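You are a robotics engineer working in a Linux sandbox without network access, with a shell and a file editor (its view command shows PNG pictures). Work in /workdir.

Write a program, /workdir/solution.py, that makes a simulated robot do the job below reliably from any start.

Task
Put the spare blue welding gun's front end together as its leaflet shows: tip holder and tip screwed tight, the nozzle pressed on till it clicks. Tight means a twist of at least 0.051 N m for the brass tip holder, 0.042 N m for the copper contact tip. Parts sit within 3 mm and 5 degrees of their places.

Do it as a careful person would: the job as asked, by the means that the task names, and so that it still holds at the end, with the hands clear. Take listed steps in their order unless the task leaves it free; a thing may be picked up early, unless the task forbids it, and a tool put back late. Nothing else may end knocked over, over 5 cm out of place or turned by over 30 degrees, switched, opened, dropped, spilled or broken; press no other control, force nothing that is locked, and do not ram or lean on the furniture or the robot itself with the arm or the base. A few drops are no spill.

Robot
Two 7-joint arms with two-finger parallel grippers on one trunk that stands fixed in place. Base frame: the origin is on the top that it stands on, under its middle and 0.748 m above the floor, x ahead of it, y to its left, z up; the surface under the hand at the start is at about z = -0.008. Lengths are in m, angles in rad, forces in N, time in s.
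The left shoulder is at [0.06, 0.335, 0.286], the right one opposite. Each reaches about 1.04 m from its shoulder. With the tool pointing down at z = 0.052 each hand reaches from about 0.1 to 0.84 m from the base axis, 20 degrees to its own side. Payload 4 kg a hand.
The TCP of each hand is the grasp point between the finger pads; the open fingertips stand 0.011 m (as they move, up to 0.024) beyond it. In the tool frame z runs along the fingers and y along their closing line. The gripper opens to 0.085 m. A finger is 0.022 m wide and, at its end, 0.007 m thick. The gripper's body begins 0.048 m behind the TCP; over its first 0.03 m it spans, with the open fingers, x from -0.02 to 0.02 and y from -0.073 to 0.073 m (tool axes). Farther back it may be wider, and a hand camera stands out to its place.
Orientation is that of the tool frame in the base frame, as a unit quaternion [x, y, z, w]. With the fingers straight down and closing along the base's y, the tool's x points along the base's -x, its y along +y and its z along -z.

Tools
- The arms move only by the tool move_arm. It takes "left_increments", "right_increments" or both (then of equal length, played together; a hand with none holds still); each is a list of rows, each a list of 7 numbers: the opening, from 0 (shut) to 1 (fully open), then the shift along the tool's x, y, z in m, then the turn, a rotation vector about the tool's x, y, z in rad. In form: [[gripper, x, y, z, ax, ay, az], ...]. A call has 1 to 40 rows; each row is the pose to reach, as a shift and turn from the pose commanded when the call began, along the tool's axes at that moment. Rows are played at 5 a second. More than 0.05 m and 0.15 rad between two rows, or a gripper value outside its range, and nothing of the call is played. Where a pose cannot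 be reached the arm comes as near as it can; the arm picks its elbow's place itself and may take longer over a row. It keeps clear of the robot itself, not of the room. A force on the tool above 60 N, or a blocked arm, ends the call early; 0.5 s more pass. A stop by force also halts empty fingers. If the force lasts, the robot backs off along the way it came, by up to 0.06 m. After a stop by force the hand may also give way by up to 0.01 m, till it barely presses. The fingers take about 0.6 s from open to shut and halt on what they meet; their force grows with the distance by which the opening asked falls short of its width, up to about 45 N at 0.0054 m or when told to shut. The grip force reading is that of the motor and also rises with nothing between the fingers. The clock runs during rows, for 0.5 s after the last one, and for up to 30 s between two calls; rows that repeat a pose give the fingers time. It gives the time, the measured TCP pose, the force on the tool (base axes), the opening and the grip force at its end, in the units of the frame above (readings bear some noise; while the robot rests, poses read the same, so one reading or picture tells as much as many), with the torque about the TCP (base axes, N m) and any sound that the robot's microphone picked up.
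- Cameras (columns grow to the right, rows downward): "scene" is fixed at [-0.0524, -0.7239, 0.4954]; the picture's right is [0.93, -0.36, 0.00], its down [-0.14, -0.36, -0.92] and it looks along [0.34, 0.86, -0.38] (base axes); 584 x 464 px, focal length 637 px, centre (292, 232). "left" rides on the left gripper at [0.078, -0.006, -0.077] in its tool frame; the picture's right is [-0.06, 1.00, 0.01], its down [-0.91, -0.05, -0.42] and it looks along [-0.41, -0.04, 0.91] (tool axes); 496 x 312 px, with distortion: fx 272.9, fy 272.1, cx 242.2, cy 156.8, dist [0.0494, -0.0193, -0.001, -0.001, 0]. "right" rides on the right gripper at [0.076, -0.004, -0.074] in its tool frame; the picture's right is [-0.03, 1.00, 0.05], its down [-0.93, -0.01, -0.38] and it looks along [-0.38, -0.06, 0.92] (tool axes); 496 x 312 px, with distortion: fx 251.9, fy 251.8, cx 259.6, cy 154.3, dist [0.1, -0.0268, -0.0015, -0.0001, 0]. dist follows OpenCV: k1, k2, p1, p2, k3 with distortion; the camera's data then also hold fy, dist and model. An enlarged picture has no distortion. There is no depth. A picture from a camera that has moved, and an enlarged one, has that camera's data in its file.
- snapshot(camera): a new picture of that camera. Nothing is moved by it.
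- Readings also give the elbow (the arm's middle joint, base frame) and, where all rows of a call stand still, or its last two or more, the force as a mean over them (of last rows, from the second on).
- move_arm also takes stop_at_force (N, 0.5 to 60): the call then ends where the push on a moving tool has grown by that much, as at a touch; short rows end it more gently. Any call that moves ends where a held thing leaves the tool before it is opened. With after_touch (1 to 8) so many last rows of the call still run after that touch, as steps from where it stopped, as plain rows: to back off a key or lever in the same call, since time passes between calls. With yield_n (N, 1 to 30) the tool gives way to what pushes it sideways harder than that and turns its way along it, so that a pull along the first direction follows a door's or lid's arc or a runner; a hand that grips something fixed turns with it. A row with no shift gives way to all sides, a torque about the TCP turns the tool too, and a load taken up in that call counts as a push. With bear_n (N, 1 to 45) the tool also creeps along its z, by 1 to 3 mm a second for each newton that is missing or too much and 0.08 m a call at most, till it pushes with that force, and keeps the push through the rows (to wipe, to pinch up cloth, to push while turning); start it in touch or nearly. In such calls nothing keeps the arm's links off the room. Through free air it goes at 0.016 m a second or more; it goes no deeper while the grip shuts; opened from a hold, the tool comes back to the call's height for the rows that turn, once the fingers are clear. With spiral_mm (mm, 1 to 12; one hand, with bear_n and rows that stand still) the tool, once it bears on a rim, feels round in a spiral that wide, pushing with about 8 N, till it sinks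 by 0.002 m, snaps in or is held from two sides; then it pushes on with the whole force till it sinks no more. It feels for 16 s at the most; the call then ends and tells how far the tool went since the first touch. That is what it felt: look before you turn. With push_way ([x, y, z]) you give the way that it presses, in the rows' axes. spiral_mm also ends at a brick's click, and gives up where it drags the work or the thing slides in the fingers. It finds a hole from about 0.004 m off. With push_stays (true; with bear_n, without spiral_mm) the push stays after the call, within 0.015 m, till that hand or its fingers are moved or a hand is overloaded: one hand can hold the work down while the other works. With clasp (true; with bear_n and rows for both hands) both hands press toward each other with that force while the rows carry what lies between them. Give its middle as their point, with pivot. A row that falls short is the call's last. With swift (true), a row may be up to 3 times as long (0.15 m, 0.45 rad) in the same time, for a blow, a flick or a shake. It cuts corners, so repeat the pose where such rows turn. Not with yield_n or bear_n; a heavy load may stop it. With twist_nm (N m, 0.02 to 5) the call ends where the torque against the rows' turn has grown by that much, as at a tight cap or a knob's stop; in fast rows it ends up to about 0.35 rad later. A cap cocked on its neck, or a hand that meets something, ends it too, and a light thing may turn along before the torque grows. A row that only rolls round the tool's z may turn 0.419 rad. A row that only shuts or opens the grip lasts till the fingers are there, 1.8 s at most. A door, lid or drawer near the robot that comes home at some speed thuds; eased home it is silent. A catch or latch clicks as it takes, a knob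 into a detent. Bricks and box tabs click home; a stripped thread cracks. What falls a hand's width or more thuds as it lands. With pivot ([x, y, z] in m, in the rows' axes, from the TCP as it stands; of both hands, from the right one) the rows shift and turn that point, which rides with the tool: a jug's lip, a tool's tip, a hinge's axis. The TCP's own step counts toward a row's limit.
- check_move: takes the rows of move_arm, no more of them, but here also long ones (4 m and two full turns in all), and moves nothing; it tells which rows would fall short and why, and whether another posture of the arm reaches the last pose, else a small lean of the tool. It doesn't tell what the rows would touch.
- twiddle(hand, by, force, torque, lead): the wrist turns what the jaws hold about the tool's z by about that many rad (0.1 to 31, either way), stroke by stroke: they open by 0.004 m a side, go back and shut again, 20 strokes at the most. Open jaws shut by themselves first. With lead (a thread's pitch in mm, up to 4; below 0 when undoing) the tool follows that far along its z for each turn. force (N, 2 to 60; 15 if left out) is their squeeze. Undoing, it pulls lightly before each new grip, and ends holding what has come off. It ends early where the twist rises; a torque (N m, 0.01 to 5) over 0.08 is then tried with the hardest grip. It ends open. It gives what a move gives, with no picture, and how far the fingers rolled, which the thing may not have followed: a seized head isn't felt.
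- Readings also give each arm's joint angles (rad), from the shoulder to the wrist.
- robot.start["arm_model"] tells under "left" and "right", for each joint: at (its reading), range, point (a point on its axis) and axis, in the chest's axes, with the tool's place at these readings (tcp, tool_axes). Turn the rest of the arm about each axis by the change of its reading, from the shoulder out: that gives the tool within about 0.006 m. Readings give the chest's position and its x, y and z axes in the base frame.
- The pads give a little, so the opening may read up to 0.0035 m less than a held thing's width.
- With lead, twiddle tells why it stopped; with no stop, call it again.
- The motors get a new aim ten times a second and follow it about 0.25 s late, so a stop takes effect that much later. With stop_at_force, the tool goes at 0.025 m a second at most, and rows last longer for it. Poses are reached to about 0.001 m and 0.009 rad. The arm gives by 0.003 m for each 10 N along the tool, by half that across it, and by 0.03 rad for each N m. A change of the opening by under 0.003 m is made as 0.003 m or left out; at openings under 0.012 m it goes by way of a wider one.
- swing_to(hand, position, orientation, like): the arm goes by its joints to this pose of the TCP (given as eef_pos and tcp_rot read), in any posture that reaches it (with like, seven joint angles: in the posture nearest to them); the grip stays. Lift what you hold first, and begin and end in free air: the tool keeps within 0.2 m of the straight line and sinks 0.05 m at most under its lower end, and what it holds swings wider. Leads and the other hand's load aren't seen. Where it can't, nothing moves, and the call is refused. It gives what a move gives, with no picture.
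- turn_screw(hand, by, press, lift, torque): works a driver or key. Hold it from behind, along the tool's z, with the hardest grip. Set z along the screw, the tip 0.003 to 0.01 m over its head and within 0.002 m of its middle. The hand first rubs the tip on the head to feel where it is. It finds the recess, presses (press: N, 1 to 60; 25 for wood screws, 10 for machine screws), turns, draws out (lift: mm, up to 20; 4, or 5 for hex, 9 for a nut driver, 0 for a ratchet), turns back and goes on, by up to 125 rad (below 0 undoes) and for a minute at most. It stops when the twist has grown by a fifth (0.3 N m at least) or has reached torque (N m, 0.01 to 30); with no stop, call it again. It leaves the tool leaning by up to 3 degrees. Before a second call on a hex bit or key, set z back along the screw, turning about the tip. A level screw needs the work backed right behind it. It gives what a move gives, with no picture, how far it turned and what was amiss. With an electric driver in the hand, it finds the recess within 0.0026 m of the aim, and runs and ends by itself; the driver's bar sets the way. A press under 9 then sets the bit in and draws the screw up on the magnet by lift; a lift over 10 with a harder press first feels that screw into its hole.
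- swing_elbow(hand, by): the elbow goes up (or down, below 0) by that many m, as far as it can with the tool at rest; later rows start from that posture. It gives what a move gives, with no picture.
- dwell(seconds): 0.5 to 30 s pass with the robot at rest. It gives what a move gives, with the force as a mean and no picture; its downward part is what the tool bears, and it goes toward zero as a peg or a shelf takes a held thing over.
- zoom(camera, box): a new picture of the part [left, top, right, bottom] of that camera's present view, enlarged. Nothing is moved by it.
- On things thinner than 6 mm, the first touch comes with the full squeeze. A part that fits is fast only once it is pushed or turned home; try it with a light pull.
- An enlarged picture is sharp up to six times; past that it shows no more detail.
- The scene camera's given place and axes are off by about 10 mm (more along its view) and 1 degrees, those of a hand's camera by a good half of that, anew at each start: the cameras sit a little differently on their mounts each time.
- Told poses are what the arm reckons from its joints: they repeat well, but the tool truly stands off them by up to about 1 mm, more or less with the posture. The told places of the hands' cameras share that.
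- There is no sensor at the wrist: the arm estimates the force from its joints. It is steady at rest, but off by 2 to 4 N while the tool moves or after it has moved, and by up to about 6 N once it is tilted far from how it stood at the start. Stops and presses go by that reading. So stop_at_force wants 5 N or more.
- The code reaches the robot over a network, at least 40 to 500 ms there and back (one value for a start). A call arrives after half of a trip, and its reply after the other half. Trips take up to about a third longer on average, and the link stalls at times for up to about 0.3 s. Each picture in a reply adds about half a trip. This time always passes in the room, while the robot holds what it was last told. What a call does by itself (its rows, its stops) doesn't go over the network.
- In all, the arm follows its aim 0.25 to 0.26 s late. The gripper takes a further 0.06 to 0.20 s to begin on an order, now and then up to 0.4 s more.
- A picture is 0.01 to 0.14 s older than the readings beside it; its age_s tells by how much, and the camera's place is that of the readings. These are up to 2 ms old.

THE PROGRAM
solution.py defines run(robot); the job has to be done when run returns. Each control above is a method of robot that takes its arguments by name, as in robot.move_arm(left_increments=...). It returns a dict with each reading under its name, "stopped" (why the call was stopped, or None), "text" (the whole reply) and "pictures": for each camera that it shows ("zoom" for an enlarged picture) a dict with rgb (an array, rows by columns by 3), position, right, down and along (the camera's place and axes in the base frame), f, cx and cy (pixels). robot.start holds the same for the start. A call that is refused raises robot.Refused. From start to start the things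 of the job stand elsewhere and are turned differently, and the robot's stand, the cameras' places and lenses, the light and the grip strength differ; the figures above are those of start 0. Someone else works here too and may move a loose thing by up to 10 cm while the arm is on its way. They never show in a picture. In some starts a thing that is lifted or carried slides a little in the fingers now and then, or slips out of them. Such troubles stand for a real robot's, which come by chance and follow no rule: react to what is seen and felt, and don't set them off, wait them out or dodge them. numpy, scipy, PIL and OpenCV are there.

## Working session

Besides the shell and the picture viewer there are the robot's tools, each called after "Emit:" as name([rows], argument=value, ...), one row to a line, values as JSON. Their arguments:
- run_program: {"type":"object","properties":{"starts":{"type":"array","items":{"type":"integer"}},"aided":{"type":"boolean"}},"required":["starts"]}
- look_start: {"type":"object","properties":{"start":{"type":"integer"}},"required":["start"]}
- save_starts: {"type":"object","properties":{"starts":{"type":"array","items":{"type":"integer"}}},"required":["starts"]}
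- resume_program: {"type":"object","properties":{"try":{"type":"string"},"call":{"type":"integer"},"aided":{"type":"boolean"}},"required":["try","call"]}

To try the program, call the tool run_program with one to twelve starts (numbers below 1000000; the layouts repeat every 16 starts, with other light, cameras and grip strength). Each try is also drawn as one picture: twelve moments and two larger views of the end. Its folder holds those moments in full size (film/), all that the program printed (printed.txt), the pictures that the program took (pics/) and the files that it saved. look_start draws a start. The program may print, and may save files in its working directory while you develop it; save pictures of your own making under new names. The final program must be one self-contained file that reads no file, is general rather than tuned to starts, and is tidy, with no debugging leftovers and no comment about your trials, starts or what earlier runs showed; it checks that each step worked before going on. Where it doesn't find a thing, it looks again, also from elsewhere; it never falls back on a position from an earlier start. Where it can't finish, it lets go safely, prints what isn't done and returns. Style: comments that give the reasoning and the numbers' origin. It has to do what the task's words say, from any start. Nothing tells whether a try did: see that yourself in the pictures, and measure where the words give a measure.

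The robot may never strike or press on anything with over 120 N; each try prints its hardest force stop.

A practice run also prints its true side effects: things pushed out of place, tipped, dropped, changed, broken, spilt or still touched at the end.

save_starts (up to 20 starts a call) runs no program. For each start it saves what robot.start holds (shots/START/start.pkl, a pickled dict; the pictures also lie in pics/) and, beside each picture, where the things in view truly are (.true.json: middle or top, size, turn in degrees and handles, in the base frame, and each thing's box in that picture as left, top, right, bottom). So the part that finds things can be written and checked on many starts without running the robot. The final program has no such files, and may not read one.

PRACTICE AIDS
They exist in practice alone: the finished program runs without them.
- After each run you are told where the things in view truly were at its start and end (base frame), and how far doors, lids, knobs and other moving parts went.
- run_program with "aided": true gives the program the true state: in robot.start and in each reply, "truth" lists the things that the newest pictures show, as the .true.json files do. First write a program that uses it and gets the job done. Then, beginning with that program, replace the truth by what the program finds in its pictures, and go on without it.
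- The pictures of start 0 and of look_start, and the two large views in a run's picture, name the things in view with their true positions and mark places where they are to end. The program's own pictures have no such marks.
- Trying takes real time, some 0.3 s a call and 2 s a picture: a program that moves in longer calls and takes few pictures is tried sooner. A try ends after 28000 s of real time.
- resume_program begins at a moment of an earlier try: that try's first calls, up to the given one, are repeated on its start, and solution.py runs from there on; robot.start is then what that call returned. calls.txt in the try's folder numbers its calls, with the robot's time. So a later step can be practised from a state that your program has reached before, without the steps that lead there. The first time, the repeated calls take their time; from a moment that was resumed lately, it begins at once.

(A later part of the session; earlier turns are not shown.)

```bash
cd /workdir && grep -v zoom runs/043_start166/log.txt | sed -n '/DROPPED contact/,/DROPPED nozzle/p' | grep -v "views_round\|look_down<\|confirm\|# plan\|pegs\|measure" | grep "#\|stopped\|REFUSED\|spiral" | cut -c1-165 | sed 's/{.stop_at_force.: 10.0}/G/' | head -50; grep -B3 REFUSED runs/043_start163/log.txt | cut -c1-150
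```

```text
  # DROPPED contact tip [0.2741 0.1063 0.0862]
  # TROUBLE contact tip it slipped out of the fingers
  # on neck contact tip 0.0824 -0.1345 excess -0.6476 [ 0.0997 -0.0997  0.99  ] gap [-10.  185.8 168.8] tilt 90
  # grasp contact tip right cost 10.1361 room 0.0339 w 0.0099 0.0214 az 2.8098 lean -0.3142 mid [ 4.6787 -0.1912 21.7795] False
  # fitted gap [-1.5 -0.7 -0.3] tilt 90
  # grasp contact tip left cost 2.271 room 0.6968 w 0.0099 0.0179 az 3.0431 lean 0.0 mid [ 5.2313  0.     20.9855] True
  # fitted gap [-1.7  0.1  0.4] tilt 90
  # grasp contact tip left cost 1.5297 room 0.7092 w 0.0099 0.0179 az 3.051 lean 0.0 mid [ 5.2314  0.     21.0094] True
  # neck 0.2439 0.3787 [-1.  -0.6 -0. ] [-0.9764 -0.6376 -0.0801]
  # hold contact tip [-4.2705  0.      8.2941] -0.0872 toolgap [-0.   0.5 -1.3] tilt 180
  # slid toolgap [-4.3  0.5  7. ] tilt 180
  # hold contact tip [0.3556 0.     0.3358] -0.0005 toolgap [-4.  -0.3  6.1] tilt 175
481 887.4 move_ l lower<put_on_neck G [246.1, 323.4, 191.3] F [0.5, 1.0, 4.1] w 9.6 stopped in row 5 (left hand): the force on the tool changed
  # lowered contact tip short 3.5055 gap [-1.4 -6.4  3.7] tilt 175
  # neck 0.2821 0.4176 [-0.6  0.2 -0. ] [-0.5735  0.4717 -0.4473]
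  # hold contact tip [0.858  0.     0.2639] -0.0021 toolgap [-4.2  0.2  7. ] tilt 175
  # hold contact tip [ 1.0418  0.     -0.1632] 0.007 toolgap [-4.8  0.5  7. ] tilt 175
496 903.0 move_ l lower<put_on_neck G [246.5, 323.7, 191.2] F [1.2, -1.1, 5.0] w 9.6 stopped in row 5 (left hand): the force on the tool change
497 915.2 move_ l put_on_neck<fit {'bear_n': 10.0, 'spiral_mm': 2.5} [254.5, 329.0, 111.5] F [0.8, 1.0, 4.1] w 9.6  {'the left tool went since the first touch': [0.0
  # lowered contact tip short -76.2623 gap [-2. -7.  4.] tilt 176
498 919.1 move_ l put_on_neck<fit  [250.5, 326.3, 150.0] F [1.2, -0.3, 3.6] w 9.6 stopped in row 17 (left hand): the arm was blocked; the commanded pose is n {'stops
  # TIGHT ROUTE -0.1 0.21 0.557 -0.1 1
  # neck 0.2942 0.4592 [-1.  -0.6 -0. ] [-0.6709 -0.0133 -0.2865]
  # hold contact tip [ 1.2596 -0.     -1.9823] 0.0375 toolgap [-4.8 -0.1  7.3] tilt 174
  # hold contact tip [ 0.2943  0.     -0.3741] 0.0085 toolgap [-3.9  0.3  6.9] tilt 174
512 933.9 move_ l lower<put_on_neck G [246.4, 322.9, 191.3] F [2.0, 0.6, 4.8] w 9.6 stopped in row 5 (left hand): the force on the tool changed
513 945.9 move_ l put_on_neck<fit {'bear_n': 10.0, 'spiral_mm': 2.5} [250.3, 330.8, 111.4] F [2.3, 1.2, 4.5] w 9.6  {'the left tool went since the first touch': [0.0
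  # lowered contact tip short -76.7295 gap [-1.3 -6.8  3.3] tilt 175
514 949.7 move_ l put_on_neck<fit  [249.0, 326.9, 148.5] F [1.4, 2.0, -2.7] w 9.6 stopped in row 16 (left hand): the arm was blocked; the commanded pose is n {'stops
  # TROUBLE contact tip it does not go onto the neck
  # TIGHT ROUTE -0.1 0.2909 1.0 -0.1 1
  # grasp contact tip left cost 1.3365 room 0.9085 w 0.0099 0.0179 az -0.1707 lean 0.0 mid [ 5.2314  0.     21.    ] True
  # fitted gap [ 2.1 -1.  -0.5] tilt 90
  # grasp contact tip left cost 1.2152 room 0.9334 w 0.0099 0.0179 az -0.1777 lean 0.0 mid [ 5.2314 -0.     20.9896] True
  # neck 0.2967 0.4957 [-1.  -0.6 -0. ] [-1.1916 -0.6227 -0.0508]
  # hold contact tip [ 2.4463  0.     -5.2876] 0.121 toolgap [ 1.5 -0.   0.5] tilt 179
  # slid toolgap [ 4.  -0.  -4.8] tilt 179
  # hold contact tip [ 0.3226  0.     -0.4426] 0.0064 toolgap [ 3.7  0.1 -4.6] tilt 172
  # lowered contact tip short -0.7524 gap [ 1.7  3.6 -4.6] tilt 172
  # on neck contact tip 0.0656 -0.0942 excess -1.6476 [-0.0997  0.0997  0.99  ] gap [  9.8 134.4 167.8] tilt 90
  # grasp contact tip right cost 2.7143 room 0.6681 w 0.0099 0.0254 az -1.3635 lean 0.1396 mid [13.1549  0.3171 22.2862] True
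  # fitted gap [ 1.2 -3.4 -0.1] tilt 90
  # grasp contact tip right cost 4.5412 room 0.2168 w 0.0099 0.0179 az -1.6126 lean 0.1396 mid [ 9.2215  0.     22.1557] True
  # TIGHT ROUTE -3.7367 0.4436 -3.7367 1 1
593 1080.5 move_ r travel<put_on_neck  [209.5, 98.8, 171.4] F [0.7, 1.3, -0.6] w 5.9 stopped in row 6 (right hand): the held thing left the tool; the commanded  {'he
  # TROUBLE contact tip it slipped out of the fingers
  # on neck contact tip 0.0782 -0.0903 excess -2.0 [0. 0. 1.] gap [ 35.8 205.2 167.6] tilt 90
  # grasp contact tip right cost 2.4249 room 0.3841 w 0.0099 0.0179 az -1.1422 lean 0.1396 mid [ 5.2194  0.     22.1714] True
  # fitted gap [ 1.3 -2.  -0. ] tilt 90
  # grasp contact tip right cost 2.4029 room 0.3884 w 0.0099 0.0179 az -1.155 lean 0.1396 mid [ 5.216  -0.     22.1939] True
406 767.2 move_ l pick_up<fit  [211.1, -154.1, 27.1] F [0.2, -0.5, 1.2] w 13.7  
407 768.9 move_ l pick_up<fit  [210.7, -154.3, 49.5] F [0.6, -0.2, -1.0] w 13.7  
408 773.1 move_ l travel<put_on_neck  [210.8, -154.0, 409.0] F [1.6, 0.1, -1.0] w 13.7  
409 swing_to REFUSED it found no way there; nothing moved
```

```bash
cd /workdir && wc -l src/*.py && cat dev/mk.sh && cat dev/ed.py && cat src/p1_base.py
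```

```text
   386 src/p1_base.py
    81 src/p2_kit.py
   263 src/p3_hand.py
   357 src/p4_bench.py
   115 src/p5_gun.py
   237 src/p6_survey.py
   210 src/p7_grasp.py
   340 src/p8_job.py
  1989 total
#!/bin/bash
# mk.sh [script...] : build solution.py from src + dbg + scripts
cd /workdir; cat src/p*.py dev/dbg.py "$@" > solution.py; python3 -m py_compile solution.py
def sub(f,a,b,n=1):
    f='/workdir/src/'+f; import glob; f=glob.glob(f+'*')[0]; s=open(f).read()
    assert s.count(a)>=1,(f,a[:60]); assert n==0 or s.count(a)==n,(f,a[:60],s.count(a))
    open(f,'w').write(s.replace(a,b))
def between(f,a,b,new):
    """replace from a up to (not incl.) b"""
    import glob; f=glob.glob('/workdir/src/'+f+'*')[0]; s=open(f).read()
    i=s.index(a); j=s.index(b,i+1) if b else len(s)
    open(f,'w').write(s[:i]+new+s[j:])
"""Assemble the front end of the spare welding gun."""
import re
from dataclasses import dataclass, replace
from functools import cached_property
from itertools import product

import cv2
import numpy as np
from scipy import ndimage
from scipy.spatial import ConvexHull, cKDTree
from scipy.spatial.transform import Rotation

MM = 1e-3
AHEAD, _, UP = np.eye(3)


class Trouble(Exception):
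    """A step did not work out; the text says what was seen or felt."""


class Lost(Trouble):
    """The part isn't where it was taken to be; place is where to look for it first."""

    def __init__(self, text, place):
        super().__init__(text)
        self.place = place


# ---------------------------------------------------------------- geometry

def unit(v):
    return v / np.maximum(np.linalg.norm(v, axis=-1, keepdims=True), 1e-12)


def turn(vector):
    return Rotation.from_rotvec(vector).as_matrix()


def turn_vector(matrix):
    return Rotation.from_matrix(matrix).as_rotvec()


def heading(angle):
    """Level unit vector(s) at this azimuth."""
    angle = np.asarray(angle, float)
    return np.stack([np.cos(angle), np.sin(angle), 0 * angle], -1)


def azimuth_of(v):
    return np.arctan2(v[1], v[0])


def angle_between(a, b):
    return np.arccos(np.clip(unit(a) @ unit(b), -1, 1))


def frame_round(axis):
    """Some right-handed frame whose z is the axis."""
    x = unit(np.cross([0, 1.0, 0] if abs(axis[2]) > 0.9 else UP, axis))
    return np.c_[x, np.cross(axis, x), axis]


def axes_near(axis, reach, step):
    """The axis tilted by up to reach to all sides."""
    return turn(grid(span(reach, step), span(reach, step), [0]) @ frame_round(axis).T) @ axis


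def tool_frame(azimuth, lean=0.0):
    """Fingers down, the camera's side toward azimuth; lean > 0 lifts that side."""
    return turn(UP * azimuth) @ turn([0, -lean, 0]) @ np.diag([1.0, -1.0, -1.0])


def grid(*ranges):
    """All combinations of the given values, one per row."""
    return np.stack(np.meshgrid(*ranges, indexing='ij'), -1).reshape(-1, len(ranges)).astype(float)


def span(reach, step):
    """Values from -reach to reach that include zero."""
    count = int(round(reach / step))
    return np.arange(-count, count + 1) * step


def sample(image, uv):
    """Bilinear look-up at any array of pixel places; zero outside the image."""
    flat = np.nan_to_num(np.asarray(uv, np.float32).reshape(-1, 2), nan=-9.0)
    rows = np.vstack([flat, np.zeros((-len(flat) % 1024 or 1024, 2), np.float32)])
    values = cv2.remap(image, rows.reshape(-1, 1024, 2), None, cv2.INTER_LINEAR)
    return values.reshape(-1, *image.shape[2:])[:len(flat)].reshape(*np.shape(uv)[:-1], *image.shape[2:])


@dataclass(frozen=True)
class Pose:
    """Where a turned part is: the middle of its lower end, and its axis from there."""
    foot: np.ndarray
    axis: np.ndarray

    def at(self, height):
        return self.foot + self.axis * height

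    def seen_from(self, position, rotation):
        return Pose((self.foot - position) @ rotation, self.axis @ rotation)

    def carried_by(self, position, rotation):
        return Pose(position + rotation @ self.foot, rotation @ self.axis)


class Solid:
    """A turned body, given by (radius, height) corners of its outside and of its bore."""

    def __init__(self, outer, bore=(), scale=MM):
        self.outer = np.array(outer, float) * scale
        self.bore = np.array(bore, float).reshape(-1, 2) * scale
        self.radius = self.outer[:, 0].max()
        self.height = self.outer[-1, 1]

    def scaled(self, factor):
        return Solid(self.outer, self.bore, factor)

    def radius_at(self, height):
        return np.interp(height, self.outer[:, 1], self.outer[:, 0], left=0, right=0)

    def _hides(self, points, eye):
        steps = np.r_[np.arange(0.3, 4, 0.3), np.arange(4, 60, 1.5)] * MM
        ray = points[:, None] + steps[None, :, None] * unit(eye - points)[:, None]
        r, z, skin = np.hypot(ray[..., 0], ray[..., 1]), ray[..., 2], 0.03 * MM
        inside = (r < self.radius_at(z) - skin) & (z > self.outer[0, 1] + skin) & (z < self.height - skin)
        if len(self.bore):
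            inside &= r > np.interp(z, self.bore[:, 1], self.bore[:, 0], left=0, right=0) + skin
        return inside.any(1)

    def outline(self, eye, step=0.6 * MM):
        """Points and tangents of the rims and flanks that an eye sees, all in the body's frame."""
        points, tangents = [], []
        for r, z in np.vstack([self.outer, self.bore]):
            out = heading(np.linspace(0, 2 * np.pi, int(2 * np.pi * r / step) + 1, endpoint=False))
            points.append(out * r + UP * z)
            tangents.append(np.cross(UP, out))
        for (r0, z0), (r1, z1) in zip(self.outer, self.outer[1:]):
            slope = (r1 - r0) / max(z1 - z0, 1e-9)
            graze = (r0 + slope * (eye[2] - z0)) / max(np.hypot(*eye[:2]), 1e-9)
            if z1 - z0 > 1.6 * MM and abs(graze) < 1:
                rise = np.arange(step / 2, z1 - z0, step)[:, None]
                for out in heading(azimuth_of(eye) + np.array([-1, 1]) * np.arccos(graze)):
                    points.append(out * (r0 + slope * rise) + UP * (z0 + rise))
                    tangents.append(np.tile(out * slope + UP, (len(rise), 1)))
        points, tangents = np.vstack(points), np.vstack(tangents)
        shown = ~self._hides(points, eye)
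        return points[shown], tangents[shown]

    def placed_outline(self, pose, eye):
        frame = frame_round(pose.axis)
        points, tangents = self.outline((eye - pose.foot) @ frame)
        return pose.foot + points @ frame.T, tangents @ frame.T

    def wall(self, pose):
        """Points in the middle of the wall: from any side, the picture shows the body's colour there."""
        heights = np.linspace(0.25, 0.95, 5) * self.height
        inner = np.interp(heights, self.bore[:, 1], self.bore[:, 0]) if len(self.bore) else 0
        radii = (self.radius_at(heights) + inner) / 2
        points = radii[:, None, None] * heading(np.arange(12) * np.pi / 6) + heights[:, None, None] * UP
        return pose.foot + points.reshape(-1, 3) @ frame_round(pose.axis).T

    def crown(self, pose):
        """Points on the side of a ring that faces up."""
        if pose.axis[2] < 0.7:
            return pose.at(np.linspace(0.15, 0.85, 24)[:, None] * self.height) + UP * self.radius
        circle = heading(np.arange(24) * np.pi / 12) @ frame_round(pose.axis).T
        return pose.at(self.height) + circle * (self.outer[-1, 0] + self.bore[-1, 0]) / 2

    def middle_height(self, rise):
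        """How high its middle is when it rests on a floor and its axis has this upward part."""
        return (self.outer[:, 0] * np.sqrt(max(1 - rise ** 2, 0)) - (self.outer[:, 1] - self.height / 2) * rise).max()

    @cached_property
    def templates(self):
        """Outline points and tangents for eyes over +x, every 5 degrees from the axis.

        Each has 64 points, spread evenly as that eye sees them and sorted round the middle.
        """
        table = []
        for angle in np.radians(np.arange(2.5, 180, 5)):
            middle, facing = UP * self.height / 2, turn([0, angle, 0])
            points, tangents = self.outline(middle + 0.3 * facing[:, 2])
            flat = (points - middle) @ facing[:, :2]
            gaps = np.where(np.linalg.norm(tangents @ facing[:, :2], axis=1) > 0.3, np.inf, 0)
            picked = []
            for _ in range(64):
                picked.append(gaps.argmax())
                gaps = np.minimum(gaps, np.linalg.norm(flat - flat[picked[-1]], axis=1))
            picked.sort(key=lambda index: azimuth_of(flat[index]))
            table.append((points[picked], tangents[picked]))
        return np.array(table, np.float32)


# ---------------------------------------------------------------- pictures

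class View:
    """An undistorted picture with its camera's pose."""

    def __init__(self, picture, position, rotation, grey):
        self.rgb, self.grey = picture['rgb'], grey
        self.f, self.centre = picture['f'], np.array([picture['cx'], picture['cy']]) - 0.5
        self.size = np.array(self.rgb.shape[1::-1])
        self.position, self.rotation = position, rotation
        self._fields = {}

    def cut(self, row):
        self.rgb = self.rgb[:int(row)]
        self.size[1] = len(self.rgb)

    @cached_property
    def tints(self):
        """Lightness, redness and yellowness: logarithms, against the grey of the finger pads."""
        logs = np.log(cv2.GaussianBlur(self.rgb.astype(np.float32), (0, 0), 1.0) / self.grey + 0.08)
        return (logs @ np.array([[1 / 3, 1 / 3, 1 / 3], [1, -1, 0], [0, 1, -1]]).T).astype(np.float32)

    @cached_property
    def slopes(self):
        """Gradients of brightness and two colour differences, in units of the picture's grain."""
        mix = np.array([[1 / 3, 1 / 3, 1 / 3], [1, -1, 0], [0.5, 0.5, -1]], np.float32)
        image = cv2.GaussianBlur(self.rgb.astype(np.float32) @ mix.T, (0, 0), 1.0)
        gx, gy = cv2.Sobel(image, -1, 1, 0) / 8, cv2.Sobel(image, -1, 0, 1) / 8
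        fine = gx - cv2.GaussianBlur(gx, (0, 0), 3.0)
        grain = np.maximum(1.48 * np.median(np.abs(fine), axis=(0, 1)), [0.35, 0.2, 0.2]).astype(np.float32)
        return gx / grain, gy / grain

    def edge_field(self, blur):
        """Edge direction as a doubled angle; its length nears 1 on any edge well over the grain."""
        blur = max(0.5, round(2 * blur) / 2)
        if blur not in self._fields:
            gx, gy = self.slopes
            xx, yy, xy = (cv2.GaussianBlur((a * b).sum(2), (0, 0), 0.6) for a, b in ((gx, gx), (gy, gy), (gx, gy)))
            # Dividing by the strongest edge nearby keeps the ridge of a glaring edge as thin as any other.
            level = cv2.dilate(xx + yy, np.ones((5, 5), np.uint8)) + 30
            field = cv2.GaussianBlur(np.dstack([xx - yy, 2 * xy]) / level[..., None], (0, 0), blur)
            self._fields[blur] = field * np.float32(np.hypot(1.1, blur) / 1.1)
        return self._fields[blur]

    def project(self, points):
        seen = (points - self.position) @ self.rotation
        return self.centre + self.f * seen[..., :2] / np.maximum(seen[..., 2:], 1e-3)

    def shows(self, points, margin=0.0):
        uv = self.project(points)
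        return ((uv > margin) & (uv < self.size - 1 - margin)).all(-1)

    def rays(self, uv):
        uv = np.asarray(uv, float)
        return np.concatenate([(uv - self.centre) / self.f, np.ones_like(uv[..., :1])], -1) @ self.rotation.T

    def on_level(self, uv, z):
        """Where the rays of these pixels meet the level plane at z."""
        rays = self.rays(uv)
        return self.position + rays * ((z - self.position[2]) / np.minimum(rays[..., 2], -1e-3))[..., None]

    def pixels_per_metre(self, point):
        return self.f / max((point - self.position) @ self.rotation[:, 2], 0.02)

    def normals(self, points, tangents):
        along = unit(self.project(points + 1e-4 * tangents) - self.project(points))
        return np.stack([-along[..., 1], along[..., 0]], -1)

    def agreement(self, uv, normals, blur):
        """For each pixel place: about 1 on an edge with that normal, 0 on none, -1 on one across it."""
        field = sample(self.edge_field(blur), uv)
        nx, ny = normals[..., 0], normals[..., 1]
        return np.clip(field[..., 0] * (nx * nx - ny * ny) + field[..., 1] * 2 * nx * ny, -1, 1)

    def nearest_edges(self, uv, normals, reach):
        """Distance along each normal to the likeliest edge within about reach pixels, and its weight."""
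        steps = np.arange(-np.ceil(reach) - 1, np.ceil(reach) + 1.1, 0.5)
        places = uv[:, None] + steps[None, :, None] * normals[:, None]
        gx, gy = (sample(slope, places) for slope in self.slopes)
        nx, ny = normals[:, None, :1], normals[:, None, 1:]
        across = np.linalg.norm(gx * nx + gy * ny, axis=2)
        along = np.linalg.norm(gy * nx - gx * ny, axis=2)
        middle = across[:, 2:-2]
        peak = (middle >= across[:, 1:-3]) & (middle > across[:, 3:-1])
        peak &= (middle > 4) & (middle > 1.5 * along[:, 2:-2])
        merit = peak * np.sqrt(middle) * np.exp(-(steps[2:-2] / reach) ** 2)
        row, best = np.arange(len(uv)), merit.argmax(1) + 2
        before, top, after = (across[row, best + k] for k in (-2, 0, 2))
        offset = steps[best] + np.clip(0.5 * (after - before) / np.maximum(2 * top - before - after, 1e-6), -0.5, 0.5)
        return offset, peak.any(1) * np.minimum(top / 15, 1)


def in_all(views, points, margin):
    return np.all([view.shows(points, margin) for view in views], 0)


def outline_scores(solid, view, feet, axes, slack):
    """How well the picture's edges follow the solid at many poses at once (0 to 1); slack is in m."""
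    axes = np.broadcast_to(axes, feet.shape)
    toward = unit(view.position - feet - axes * solid.height / 2)
    side = unit(np.cross(axes, toward))
    frames = (np.stack([np.cross(side, axes), side, axes], 1) @ view.rotation).astype(np.float32)
    origins = ((feet - view.position) @ view.rotation).astype(np.float32)
    bins = np.minimum(np.degrees(np.arccos(np.clip((toward * axes).sum(1), -1, 1))) // 5, 35).astype(int)
    blur = slack * view.pixels_per_metre(feet.mean(0))
    scores = []
    for k in range(0, len(feet), 2000):
        batch = slice(k, k + 2000)
        points = solid.templates[bins[batch], 0] @ frames[batch] + origins[batch, None]
        tangents = solid.templates[bins[batch], 1] @ frames[batch]
        flat = points[..., :2] / np.maximum(points[..., 2:], 1e-3)
        along = unit(tangents[..., :2] - flat * tangents[..., 2:])
        normals = np.stack([-along[..., 1], along[..., 0]], -1)
        sectors = view.agreement(view.centre + view.f * flat, normals, blur).reshape(-1, 8, 8).mean(2)
        # A thing that is there has edges all round; a chance fit has them on one or two sides.
        scores.append(sectors.mean(1) - 0.5 * sectors.std(1))
    return np.concatenate(scores)


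def best_pose(solid, views, middles, axes, slack):
    """Of all these middles with all these axes, the pose whose outline fits the views best, and its score."""
    axes, middles = np.repeat(axes, len(middles), 0), np.tile(middles, (len(axes), 1))
    feet = middles - axes * solid.height / 2
    scores = np.mean([outline_scores(solid, view, feet, axes, slack) for view in views], 0)
    best = scores.argmax()
    return Pose(feet[best], axes[best]), float(scores[best])


def peaks(places, scores, apart, count):
    """Indices of the highest scores whose places lie that far apart."""
    scores, picked = np.array(scores, float), []
    while len(picked) < count and len(scores) and scores.max() > -np.inf:
        picked.append(scores.argmax())
        scores[np.linalg.norm((places - places[picked[-1]])[:, :2], axis=1) < apart] = -np.inf
    return picked


def fit_edges(outline_of, views, spread, reaches):
    """Robust least squares of a model's outline on the pictures' edges.

    outline_of(x, view) gives the outline's points and tangents for parameters x, and a function that
    moves these points by a small change of x. x starts at zero and is held there as loosely as spread
    says. reaches (m) are the search widths of the rounds. Gives x and the share of the outline that
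    lies on edges.
    """
    spread = np.array(spread, float)
    x = np.zeros(len(spread))
    for reach in reaches:
        stiffness, pull, supports = np.eye(len(x)), -x / spread, []
        for view in views:
            points, tangents, moved = outline_of(x, view)
            uv, normals = view.project(points), view.normals(points, tangents)
            pixels = max(reach * view.pixels_per_metre(points.mean(0)), 1.5)
            offset, weight = view.nearest_edges(uv, normals, pixels)
            shown = max(view.shows(points, 2).sum(), len(points) / 5)
            supports.append(np.sum((weight > 0) & (np.abs(offset) < 0.6 * pixels)) / shown)
            # Neighbouring points err alike, so ten of them count as one measurement good to a pixel.
            weight = 0.1 * weight / (1 + (3 * offset / pixels) ** 2) * 10 / pixels
            rates = np.array([((view.project(moved(step)) - uv) * normals).sum(1) * 1e3
                              for step in np.diag(spread) * 1e-3])
            stiffness += (rates * weight) @ rates.T
            pull += (rates * weight) @ offset
        x = x + np.linalg.solve(stiffness, pull) * spread
    return x, float(np.mean(supports))


FINE = np.array([1.0, 0.7, 0.5, 0.35, 0.25, 0.2, 0.2]) * MM


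def fit_solid(solid, views, pose, shift=(3 * MM,) * 3, tilt=1e-6, size=1e-6, above=-1.0, flanks=True):
    """Refine a pose on the edges. Gives the pose, the size factor and the share of outline found.

    shift, tilt and size say how free each is. Only the outline above that height on the solid counts,
    and without flanks only its rims.
    """
    sideways = frame_round(pose.axis)[:, :2]

    def pose_of(x):
        axis = turn(sideways @ x[3:5]) @ pose.axis
        return Pose(pose.at(solid.height / 2) + x[:3] - axis * solid.height / 2 * (1 + x[5]), axis)

    def outline_of(x, view):
        points, tangents = solid.scaled(1 + x[5]).placed_outline(pose_of(x), view.position)
        counted = ((points - pose_of(x).foot) @ pose.axis > above) & (flanks | (np.abs(tangents @ pose.axis) < 0.5))
        points, tangents = points[counted], tangents[counted]
        arms = points - pose.at(solid.height / 2) - x[:3]
        return points, tangents, lambda d: points + d[:3] + np.cross(sideways @ d[3:5], arms) + d[5] * arms

    x, support = fit_edges(outline_of, views, [*shift, tilt, tilt, size], FINE)
    return pose_of(x), 1 + x[5], support
```

```bash
cd /workdir && cat src/p2_kit.py
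```

```text
# ---------------------------------------------------------------- the kit
# Profiles are in mm, measured in enlarged pictures. The whole kit comes a few percent larger or
# smaller; that one factor is measured on the gun's neck. Heights on the gun count from its flange.

NECK = Solid([(12.43, -4), (12.43, 0), (5.92, 0), (5.92, 38.8), (4.7, 40.3), (3.93, 40.3), (3.93, 47.4), (3, 49)])
FLANGE_HEIGHT = 115.4 * MM
BOARD_SIDE, BOARD_HEIGHT, PLATE_HEIGHT = 150 * MM, 14 * MM, 5 * MM
PEG, MIDDLE_PEG, PEG_PITCH = Solid([(5, 0), (5, 6)]), Solid([(3.4, 0), (3.4, 6)]), 50 * MM


def ring(outer, bore, height):
    return Solid([(outer - 0.4, 0), (outer, 0.4), (outer, height - 0.4), (outer - 0.4, height)],
                 [(bore + 0.8, 0), (bore, 0.8), (bore, height - 0.8), (bore + 0.8, height)])


@dataclass(frozen=True, eq=False)
class Part:
    name: str
    solid: Solid
    colour: tuple          # ranges of its lightness, redness and yellowness; see View.tints
    seat: float            # height of its foot on the gun when it is home
    flank: tuple           # the straight stretch of its side that the pads may hold
    keep: float = -9.0     # the pads stay above this height on it, clear of its collar and of the gun
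    widest: tuple = ()     # a stretch that the pads may hold in any way, just to move it
    proud: float = 0.0     # how much higher than home it rests before it is screwed or pressed
    reversible: bool = False
    coiled: bool = False
    ceramic: bool = False
    clicks: bool = False
    sunk: float = 0.0      # how deep it stands in the board
    pitch: float = 0.0     # of its thread, mm
    torque: float = 0.0    # to tighten it with, N m

    def scaled(self, factor):
        mm = factor * MM
        return replace(self, solid=self.solid.scaled(factor), seat=self.seat * mm, proud=self.proud * mm,
                       flank=tuple(h * mm for h in self.flank), widest=tuple(h * mm for h in self.widest),
                       keep=self.keep * mm, sunk=self.sunk * mm)

    def floor(self, pose):
        """The height of what it rests on in this pose."""
        return skin(self.solid, pose)[:, 2].min() + self.sunk * (pose.axis[2] > 0.7)


# In the leaflet's order. The torques are twice the least that counts as tight, as the arm only
# estimates them; the holder gets the higher one, so that tightening the tip doesn't move it.
KIT = (
    Part('heat shield', ring(13.5, 6.4, 14), ((-1.3, 0.6), (-0.07, 0.05), (-0.16, 0.05)),
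         seat=0, flank=(0.5, 13.5), reversible=True),
    Part('insulator', ring(9.5, 6.4, 12), ((-1.2, 0.6), (0.65, 1.4), (-0.25, 0.55)),
         seat=14, flank=(0.5, 11.5), reversible=True),
    Part('spring', Solid([(8.7, 0), (8.7, 13)], [(6.8, 0), (6.8, 13)]), ((-0.5, 0.9), (-0.04, 0.15), (-0.1, 0.17)),
         seat=26, flank=(0.5, 12.5), reversible=True, coiled=True),
    Part('tip holder', Solid([(9.5, 0), (9.5, 3.5), (9, 4), (6.4, 4), (6.4, 27), (5.45, 28)],
                             [(5, 0), (4.2, 0.8), (3.3, 27.3), (3.95, 28)]), ((-0.8, 1.7), (0, 0.38), (0.42, 1.8)),
         seat=40.5, flank=(5, 26.5), keep=6.5, widest=(0, 3.5), proud=5.2, pitch=1.25, torque=0.11),
    Part('diffuser', ring(9.7, 7, 20), ((0.7, 2), (-0.05, 0.05), (-0.1, 0.07)),
         seat=44.5, flank=(0.5, 19.5), reversible=True, ceramic=True),
    Part('contact tip', Solid([(2.2, 0), (3, 0.8), (3, 7), (5, 7), (5, 25.7), (2.8, 31)]),
         ((-1.1, 1.2), (0.42, 1.1), (0.3, 2)),
         seat=61.4, flank=(8, 25.5), keep=8, widest=(7, 25.5), proud=3.7, sunk=7, pitch=1.0, torque=0.085),
    Part('nozzle', Solid([(12.5, 0), (12.5, 58.5), (9.25, 81)], [(10, 0), (10, 58), (7.25, 81)]),
         ((-0.9, 1.8), (-0.06, 0.38), (-0.12, 0.7)),
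         seat=14, flank=(22, 58), keep=18, widest=(0.5, 40), proud=14.6, clicks=True),
)


def stacked(base, part, height):
    """The outside of base with a part slipped over it, its foot at that height."""
    low, high = height + part.sunk, height + part.solid.height
    own = part.solid.outer[part.solid.outer[:, 1] >= part.sunk - 1e-6] + [0, height]
    corners = [base.outer[base.outer[:, 1] < low - 0.05 * MM], [[base.radius_at(low - 0.05 * MM), low]], own]
    if base.height > high + 0.5 * MM:
        corners += [[[base.radius_at(high + 0.05 * MM), high]], base.outer[base.outer[:, 1] > high + 0.05 * MM]]
        bore = base.bore
    else:
        bore = part.solid.bore[-2:] + [0, height]
    corners = np.vstack(corners)
    return Solid(corners[corners[:, 0] > 0], bore, 1.0)
```

```bash
cd /workdir && cat src/p8_job.py
```

```text
# ---------------------------------------------------------------- the job

SQUEEZE = 4 * MM       # the opening asked falls short of a part by this much: a grip of some 35 N
TOUCH = 10.0           # N; a guarded move ends at this force, well over the 4 N that the estimate is off by


def sight_hold(part, view, pose, closing):
    """The pose of a held part in one view, or None. Between the pads it can only slide, or swivel round closing."""
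    solid, middle = part.solid, pose.at(part.solid.height / 2)
    if part.coiled:
        # Its blurred outline tells nothing of its distance, so only a slide under its own weight is looked for.
        middles = middle + grid(span(10, 0.25), span(0.6, 0.3)) * MM @ [UP, closing]
        return best_pose(solid, [view], middles, [pose.axis], 0.5 * MM)[0]
    across = unit(np.cross(closing, middle - view.position))
    middles = middle + grid(span(10, 0.25), span(0.3, 0.3), span(10, 2)) * MM @ [across, closing, np.cross(across, closing)]
    # A swivel looks much like a slide along the ray, so the likeliest few are each fitted before they are compared.
    seeds = sorted((best_pose(solid, [view], middles, [turn(swivel * closing) @ pose.axis], 0.25 * MM)
                    for swivel in span(0.25, 0.05)), key=lambda seed: -seed[1])
    if seeds[0][1] < 0.15:
        return None
    fits = [fit_solid(solid, [view], seed, (10 * MM,) * 3, 0.05, flanks=False)[0]
            for seed in [pose] + [seed for seed, _ in seeds[:4]]]
    return max(fits, key=lambda fit: rim_score(solid, view, fit) * (1.15 if fit is fits[0] else 1))


class Job:
    """Takes the parts one by one from the bench to the gun."""

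    def __init__(self, arms):
        self.arms = arms
        self.bench, self.main = measure_gun(arms)
        self.last_grasp, self.missing, self.searches = None, None, 0
        for ahead in (0.02, -0.14, 0.18):
            scan(arms, self.bench.middle + [ahead, 0, 0])

    def fit(self, part):
        """Get one part onto the gun and home, starting over from wherever it is after each mishap."""
        last_seen, on_neck = None, False
        for _ in range(12):
            try:
                self.let_go()
                if on_neck and part not in self.bench.places and self.drive_home(part):
                    break
                on_neck = False
                if part not in self.bench.places:
                    self.search(part, last_seen)
                hand, direct = self.pick_up(part)
                if direct:
                    on_neck, last_seen = True, self.bench.neck.foot
                    self.put_on_neck(hand, part)
                else:
                    self.set_down(hand, regrip=True)
            except Trouble as trouble:
                print(f'{part.name}: {trouble}')
                note('TROUBLE', part.name, trouble)
                last_seen = trouble.place if isinstance(trouble, Lost) else last_seen
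        else:
            raise Trouble(f'the {part.name} could not be fitted')
        self.bench.loose.remove(part)
        self.bench.stack = stacked(self.bench.stack, part, part.seat)

    def let_go(self):
        for hand in self.arms.hands:
            if hand.load:
                self.set_down(hand)

    # -- looking

    def search(self, part, last_seen):
        """Look for a part where it was last seen, then all round the gun; farther out if that was in vain before.

        Each search stands 2.4 rad farther round than the last, so that no two see the bench from the same side.
        """
        bench = self.bench
        asides = (0, 0.3, -0.3, 0.55, -0.55) if part is self.missing else (0, 0.3, -0.3)
        spots = [bench.middle + [ahead, aside, 0] for aside in asides for ahead in (0.04, -0.12, 0.2)]
        if last_seen is not None:
            spots = [last_seen, *sorted(spots, key=lambda spot: np.linalg.norm(spot - last_seen))]
        self.searches += 1
        for spot in spots:
            scan(self.arms, spot + 0.025 * heading(2.4 * self.searches), 0.3 * np.sin(2.4 * self.searches), afresh=True)
            if part in bench.places:
                return
        bench.setbacks[part].clear()
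        self.missing = part
        raise Trouble('it is nowhere to be seen')

    def measure_part(self, hand, part):
        """Measure a loose part closely, with the arm in the posture in which it is about to take it."""
        bench, solid, pose = self.bench, part.solid, self.bench.places[part]
        middle = pose.at(solid.height / 2)
        views = self.arms.views_round(hand, middle, 28 * MM + solid.height / 4)
        found, score = refine(solid, views, pose, grid(span(5, 1), span(5, 1), span(6, 1.5)) * MM, 0.15)
        note('measure', part.name, score, (found.at(solid.height / 2) - middle) * 1e3, found.axis, truth_gap(part, found))
        if score < 0.2:
            raise bench.give_up(part, 'it is no longer where it was seen')
        standing = abs(found.axis[2]) > 0.9999
        bench.places[part] = fit_solid(solid, views, found, tilt=1e-6 if standing else 0.02, size=0.005)[0]
        bench.rebase(part)
        if bench.board and bench.board.outside(middle) < 35 * MM:
            bench.board = bench.board.fitted(views)[0]
            bench.fit_pegs(views, 8 * MM, 0.4 * MM)
        if abs(bench.plate.outside(middle)) < 35 * MM:
            bench.plate = bench.plate.fitted(views)[0]
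        note('fitted', truth_gap(part, bench.places[part]))

    @staticmethod
    def measure_hold(hand):
        """Look how the held part sits between the pads. Tells whether it has slid or swivelled."""
        (part, held), (position, rotation) = hand.load, hand.pose
        middle, pose = part.solid.height / 2, held.carried_by(position, rotation)
        sight = sight_hold(part, hand.look(pose.at(middle), 16 * MM + middle), pose, rotation[:, 1])
        if sight is None:
            note('hold', part.name, 'unseen', hold_gap(hand))
            return False
        sight = sight.seen_from(position, rotation)
        shift, swivel = (sight.at(middle) - held.at(middle)) * [1, 0, 1], np.arcsin(np.cross(held.axis, sight.axis)[1])
        # One picture is good to 0.4 mm across its ray, 1.4 mm along it and 0.013 rad.
        ray = unit((held.at(middle) - hand.mount[0]) * [1, 0, 1])
        errors = np.cross(ray, shift)[1] / (0.4 * MM), ray @ shift / (1.4 * MM), swivel / 0.013
        moved = np.abs(errors).max() > 3.5
        # If it hasn't moved, the three pictures from before the grip count for more.
        trust = 1 if moved else 0.25
        note('hold', part.name, shift * 1e3, swivel, hold_gap(hand))
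        axis = turn([0, trust * swivel, 0]) @ held.axis
        hand.load = part, Pose(held.at(middle) + trust * shift - axis * middle, axis)
        if moved: note('slid', hold_gap(hand))
        return moved

    def measure_neck(self, hand):
        """The neck's pose as this arm, in its present posture, reckons it."""
        bench, stack = self.bench, self.bench.stack
        views = self.arms.views_round(hand, bench.neck.at(stack.height * 0.55), 15 * MM + 0.3 * stack.height)
        found, score = refine(stack, views, bench.neck, grid(span(4, 1), span(4, 1), span(3, 1)) * MM, 0)
        if score < 0.15:
            raise Trouble('the neck does not look as it should')
        # The rings lie loose, up to a millimetre off centre, so only what stands out over them counts.
        rings = [part.seat + part.solid.height for part in bench.setbacks if part.reversible and part not in bench.loose]
        neck, _, support = fit_solid(stack, views, found, above=max(rings, default=-1.0) + 0.5 * MM)
        note('neck', score, support, (found.foot - bench.neck.foot) * 1e3, (neck.foot - bench.neck.foot) * 1e3)
        return neck

    def find_on_neck(self, hand, plumb, part):
        """Look at the neck from above. Gives the part's pose on it, or None if it isn't there."""
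        neck, stack, solid = self.bench.neck, self.bench.stack, part.solid
        top = neck.at(stack.height + solid.height)
        # Leaning the tool brings the wrist nearer to the shoulder or farther off, where the reach calls for it.
        poses = [(top - rotation[:, 2] * 40 * MM, rotation)
                 for rotation in (tool_frame(azimuth_of(plumb[:, 0]), lean) for lean in (0, 0.2, -0.2, 0.4))]
        self.arms.travel(hand, *next((pose for pose in poses if hand.posture(*pose, 0.3) is not None), poses[0]))
        hand.move(opening=50 * MM)
        views = self.arms.views_round(hand, neck.at(part.seat + solid.height / 2 + 5 * MM), 25 * MM + solid.height / 4)
        rises = np.arange(-3, (stack.height - part.seat) / MM + 1)
        pose, score = refine(solid, views, Pose(neck.at(part.seat), UP), grid(span(1, 1), span(1, 1), rises) * MM, 0.05)
        bare, clad = (best_pose(whole, views, neck.at(whole.height / 2) + grid(*[span(1.6, 0.4)] * 3) * MM, [UP], 0.3 * MM)[1]
                      for whole in (stack, stacked(stack, part, (pose.foot - neck.foot)[2])))
        note('on neck', part.name, score, clad - bare, 'excess', ((pose.foot - neck.foot)[2] - part.seat) * 1e3, pose.axis, truth_gap(part, pose))
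        # Some of the stack's own edges may pass for the part's, but then the whole fits worse with it than without.
        return pose if score + clad - bare > 0.18 else None

    # -- handling

    def pick_up(self, part):
        """Grip a loose part and lift it. Gives the hand, and whether that grip serves at the neck."""
        arms, bench = self.arms, self.bench
        grasp = plan_grasp(arms, part, bench.places[part], [self.main, arms.other(self.main)])
        for _ in range(3):
            if grasp is None:
                raise bench.give_up(part, 'there is no room for the fingers round it')
            hand, rotation = grasp.hand, grasp.rotation
            arms.travel(hand, grasp.hover(part), rotation, opening=grasp.opening)
            self.measure_part(hand, part)
            grasp = plan_grasp(arms, part, bench.places[part], [hand, arms.other(hand)], settled=rotation)
            if grasp and grasp.hand is hand and np.linalg.norm(turn_vector(rotation.T @ grasp.rotation)) < 0.3:
                break
        else:
            raise bench.give_up(part, 'no grip bears a closer look')
        hover = grasp.hover(part)
        hand.move(hover, grasp.rotation, opening=grasp.opening)
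        stopped = hand.move(grasp.position, step=5 * MM, hold=2, stop_at_force=TOUCH)['stopped']
        if stopped or np.linalg.norm(hand.pose[0] - grasp.position) > 2 * MM:
            hand.move(hover, grasp.rotation)
            hand.denied.append((hover, grasp.rotation))
            raise bench.give_up(part, 'something is in the way of the fingers')
        hand.move(opening=grasp.width - SQUEEZE, hold=5)
        # The pads give by a millimetre or two.
        if not grasp.width - 2.6 * MM < hand.width < grasp.breadth + 1 * MM:
            hand.move(opening=grasp.opening, hold=4)
            hand.move(hover)
            raise bench.give_up(part, 'the fingers did not close on it')
        bench.lift(part)
        self.last_grasp = grasp
        held = grasp.pose.seen_from(*hand.pose)
        # The pads have centred it between them and turned it flat against them.
        axis = unit(held.axis * ([0, 1, 0] if abs(held.axis[1]) > 0.7 else [1, 0, 1]))
        hand.load = part, Pose(held.at(part.solid.height / 2) * [1, 0, 1] - axis * part.solid.height / 2, axis)
        hand.move(grasp.position + UP * LIFT, step=6 * MM)
        # A part that has wedged askew can still be carried to a better place.
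        return hand, grasp.direct and hand.width < grasp.width + 1 * MM

    def set_down(self, hand, regrip=False):
        """Put the held part on bare bench; with regrip, where a grip for the neck can be had."""
        part, held = hand.load
        hands = [self.main, self.arms.other(self.main)]
        for position, rotation in free_places(self.arms, hand):
            grasp = regrip and plan_grasp(self.arms, part, held.carried_by(position, rotation), hands)
            if not regrip or grasp and grasp.direct:
                break
        else:
            position, rotation = self.last_grasp.position, self.last_grasp.rotation
        self.arms.travel(hand, position + UP * 25 * MM, rotation)
        self.lower(hand, position - UP * 1 * MM)
        self.bench.places[part] = held.carried_by(position, rotation)
        self.release(hand, part.solid.height + 15 * MM)

    @staticmethod
    def lower(hand, position):
        """Go down to a place or to a touch. Tells whether it got there."""
        return not hand.move(position, step=4 * MM, hold=2, stop_at_force=TOUCH)['stopped']

    @staticmethod
    def release(hand, rise):
        hand.load = None
        hand.move(opening=hand.width + 2.5 * CLEARANCE, hold=5)
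        hand.move(hand.aim[0] + UP * rise, step=10 * MM)

    def put_on_neck(self, hand, part):
        """Thread the held part onto the neck as far as it goes by itself, and let go."""
        arms, bench = self.arms, self.bench
        for attempt in range(3):
            azimuth = plan_mounting(arms, hand, part, hand.load[1])[1]
            if azimuth is None:
                raise Trouble('in this grip it cannot be brought to the neck')
            rotation = tool_frame(azimuth, upright_lean(hand.load[1].axis))
            arms.travel(hand, viewing_place(bench.neck, bench.stack, rotation, bulk(hand, 0, hand.load)[-1, 4]), rotation)
            neck = self.measure_neck(hand)
            self.measure_hold(hand)
            for _ in range(3):
                held = hand.load[1]
                rotation = tool_frame(azimuth, upright_lean(held.axis))
                base = neck.foot - rotation @ held.foot
                goal, gate = release_height(part, held), base + UP * (bench.stack.height + 10 * MM)
                if hand.aim[0][2] < gate[2]:
                    hand.move([*hand.aim[0][:2], gate[2]], rotation, hold=0)
                hand.move(gate, rotation, step=15 * MM, hold=2)
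                if not self.measure_hold(hand):
                    break
            arms.link.sounds = ''
            self.lower(hand, base + UP * (goal - 0.5 * MM))
            # A thread has to be met. Any other part can't fall off once the neck is well inside it.
            enough = goal + 2 * MM if part.pitch else bench.stack.height - max(8 * MM, 0.45 * part.solid.height)
            if attempt and (hand.pose[0] - base)[2] > enough:
                hand.move(bear_n=TOUCH, spiral_mm=2.5, push_way=(-UP @ rotation).tolist(), hold=3)
            note('lowered', part.name, 'short', ((hand.pose[0] - base)[2] - goal) * 1e3, truth_gap(part, held.carried_by(*hand.pose)))
            # Lower than its seat, it has gone down beside the neck or slid in the fingers.
            if goal - 3 * MM < (hand.pose[0] - base)[2] <= enough:
                # Let go of, the nozzle would lean; so it is pressed on at once, if it is held from above.
                if part.clicks and rotation[2, 2] < -0.95:
                    self.press(hand)
                self.release(hand, bench.stack.height + part.solid.height - part.seat - pad_reach(held))
                return
            hand.move(gate, rotation, step=6 * MM)
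        raise Trouble('it does not go onto the neck')

    def drive_home(self, part):
        """Screw or press a part that rests on the neck till it is seen to be home. False if it isn't there."""
        neck, height, tight = self.bench.neck, part.solid.height, False
        width = 2 * part.solid.radius_at(np.mean(part.flank))
        # The task allows 3 mm from the seat; all of that is granted only after two tries to get nearer.
        for leeway in (1.8 * MM, 1.8 * MM, 3 * MM, 3 * MM):
            hand, plumb = plan_overhead(self.arms, part.seat + part.proud + height + 35 * MM)
            pose = self.find_on_neck(hand, plumb, part)
            if pose is None:
                return False
            rest = (pose.foot - neck.foot)[2]
            if rest < part.seat + leeway and (tight if part.pitch else self.clicked() or not part.clicks):
                return True
            if pose.axis[2] < 0.999 and not part.pitch:
                # Pads that close along its lean set it straight.
                swivel = (azimuth_of(pose.axis) - azimuth_of(plumb[:, 0])) % np.pi - np.pi / 2
                plumb = turn(UP * swivel) @ plumb
            hand.move(pose.foot + UP * (height + 32 * MM), plumb, opening=width + 2 * CLEARANCE + 0.2 * height, hold=4)
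            depth = max(part.keep + 3 * MM, part.flank[1] - 20 * MM, 3 * MM)
            if not self.lower(hand, pose.foot + UP * (depth + fingertip(width))):
                raise Trouble('the fingers do not get round it on the neck')
            if part.pitch:
                tight = self.screw(hand, part)
            elif part.clicks:
                self.press(hand)
            else:
                hand.move(opening=width - SQUEEZE, hold=5)
                self.lower(hand, hand.aim[0] - UP * (rest - part.seat))
            self.release(hand, height + 10 * MM)
        raise Trouble('it does not go home')

    @staticmethod
    def screw(hand, part):
        """Turn the part between the fingers till it is tight. Tells whether it felt so."""
        for squeeze in (15, 15, 45):
            reply = hand.link.call('twiddle', hand=hand.name, by=31, force=squeeze, lead=part.pitch, torque=part.torque)
            hand.aim, hand.opening = hand.pose, hand.width
            if reply['stopped']:
                return 'twist' in reply['stopped'] or 'too hard' in reply['stopped']
        # That was three times the thread's length. If the part is home, the pads have slid on it at their hardest grip.
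        return True

    def press(self, hand):
        """Push the nozzle down harder and harder till it clicks. If the pads slide on it, the palm takes over."""
        hand.move(opening=0.0, hold=5)
        down = (-UP @ hand.aim[1]).tolist()
        for force in (20, 32, 45):
            hand.move(bear_n=force, push_way=down, hold=12)
            if self.clicked():
                return
        # A fit may take 42 N, and the arm's estimate may be 6 N over the truth.
        hand.move(hand.aim[0] - UP * 30 * MM, step=1 * MM, stop_at_force=52)

    def clicked(self):
        return 'snap' in self.arms.link.sounds or 'click' in self.arms.link.sounds


def run(robot):
    arms, job = Arms(robot), None
    try:
        job = Job(arms)
        for part in list(job.bench.loose):
            job.fit(part)
            print(f'{part.name}: in place')
    except Trouble as trouble:
        left = arms.bench.loose if arms.bench else KIT
        print(f'Stopped: {trouble}. Not done: {", ".join(part.name for part in left)}.')
    try:
        if job:
            job.let_go()
        for hand in list(arms.at_work):
            arms.withdraw(hand)
    except Trouble as trouble:
        print(f'The hands could not be taken clear: {trouble}.')
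```

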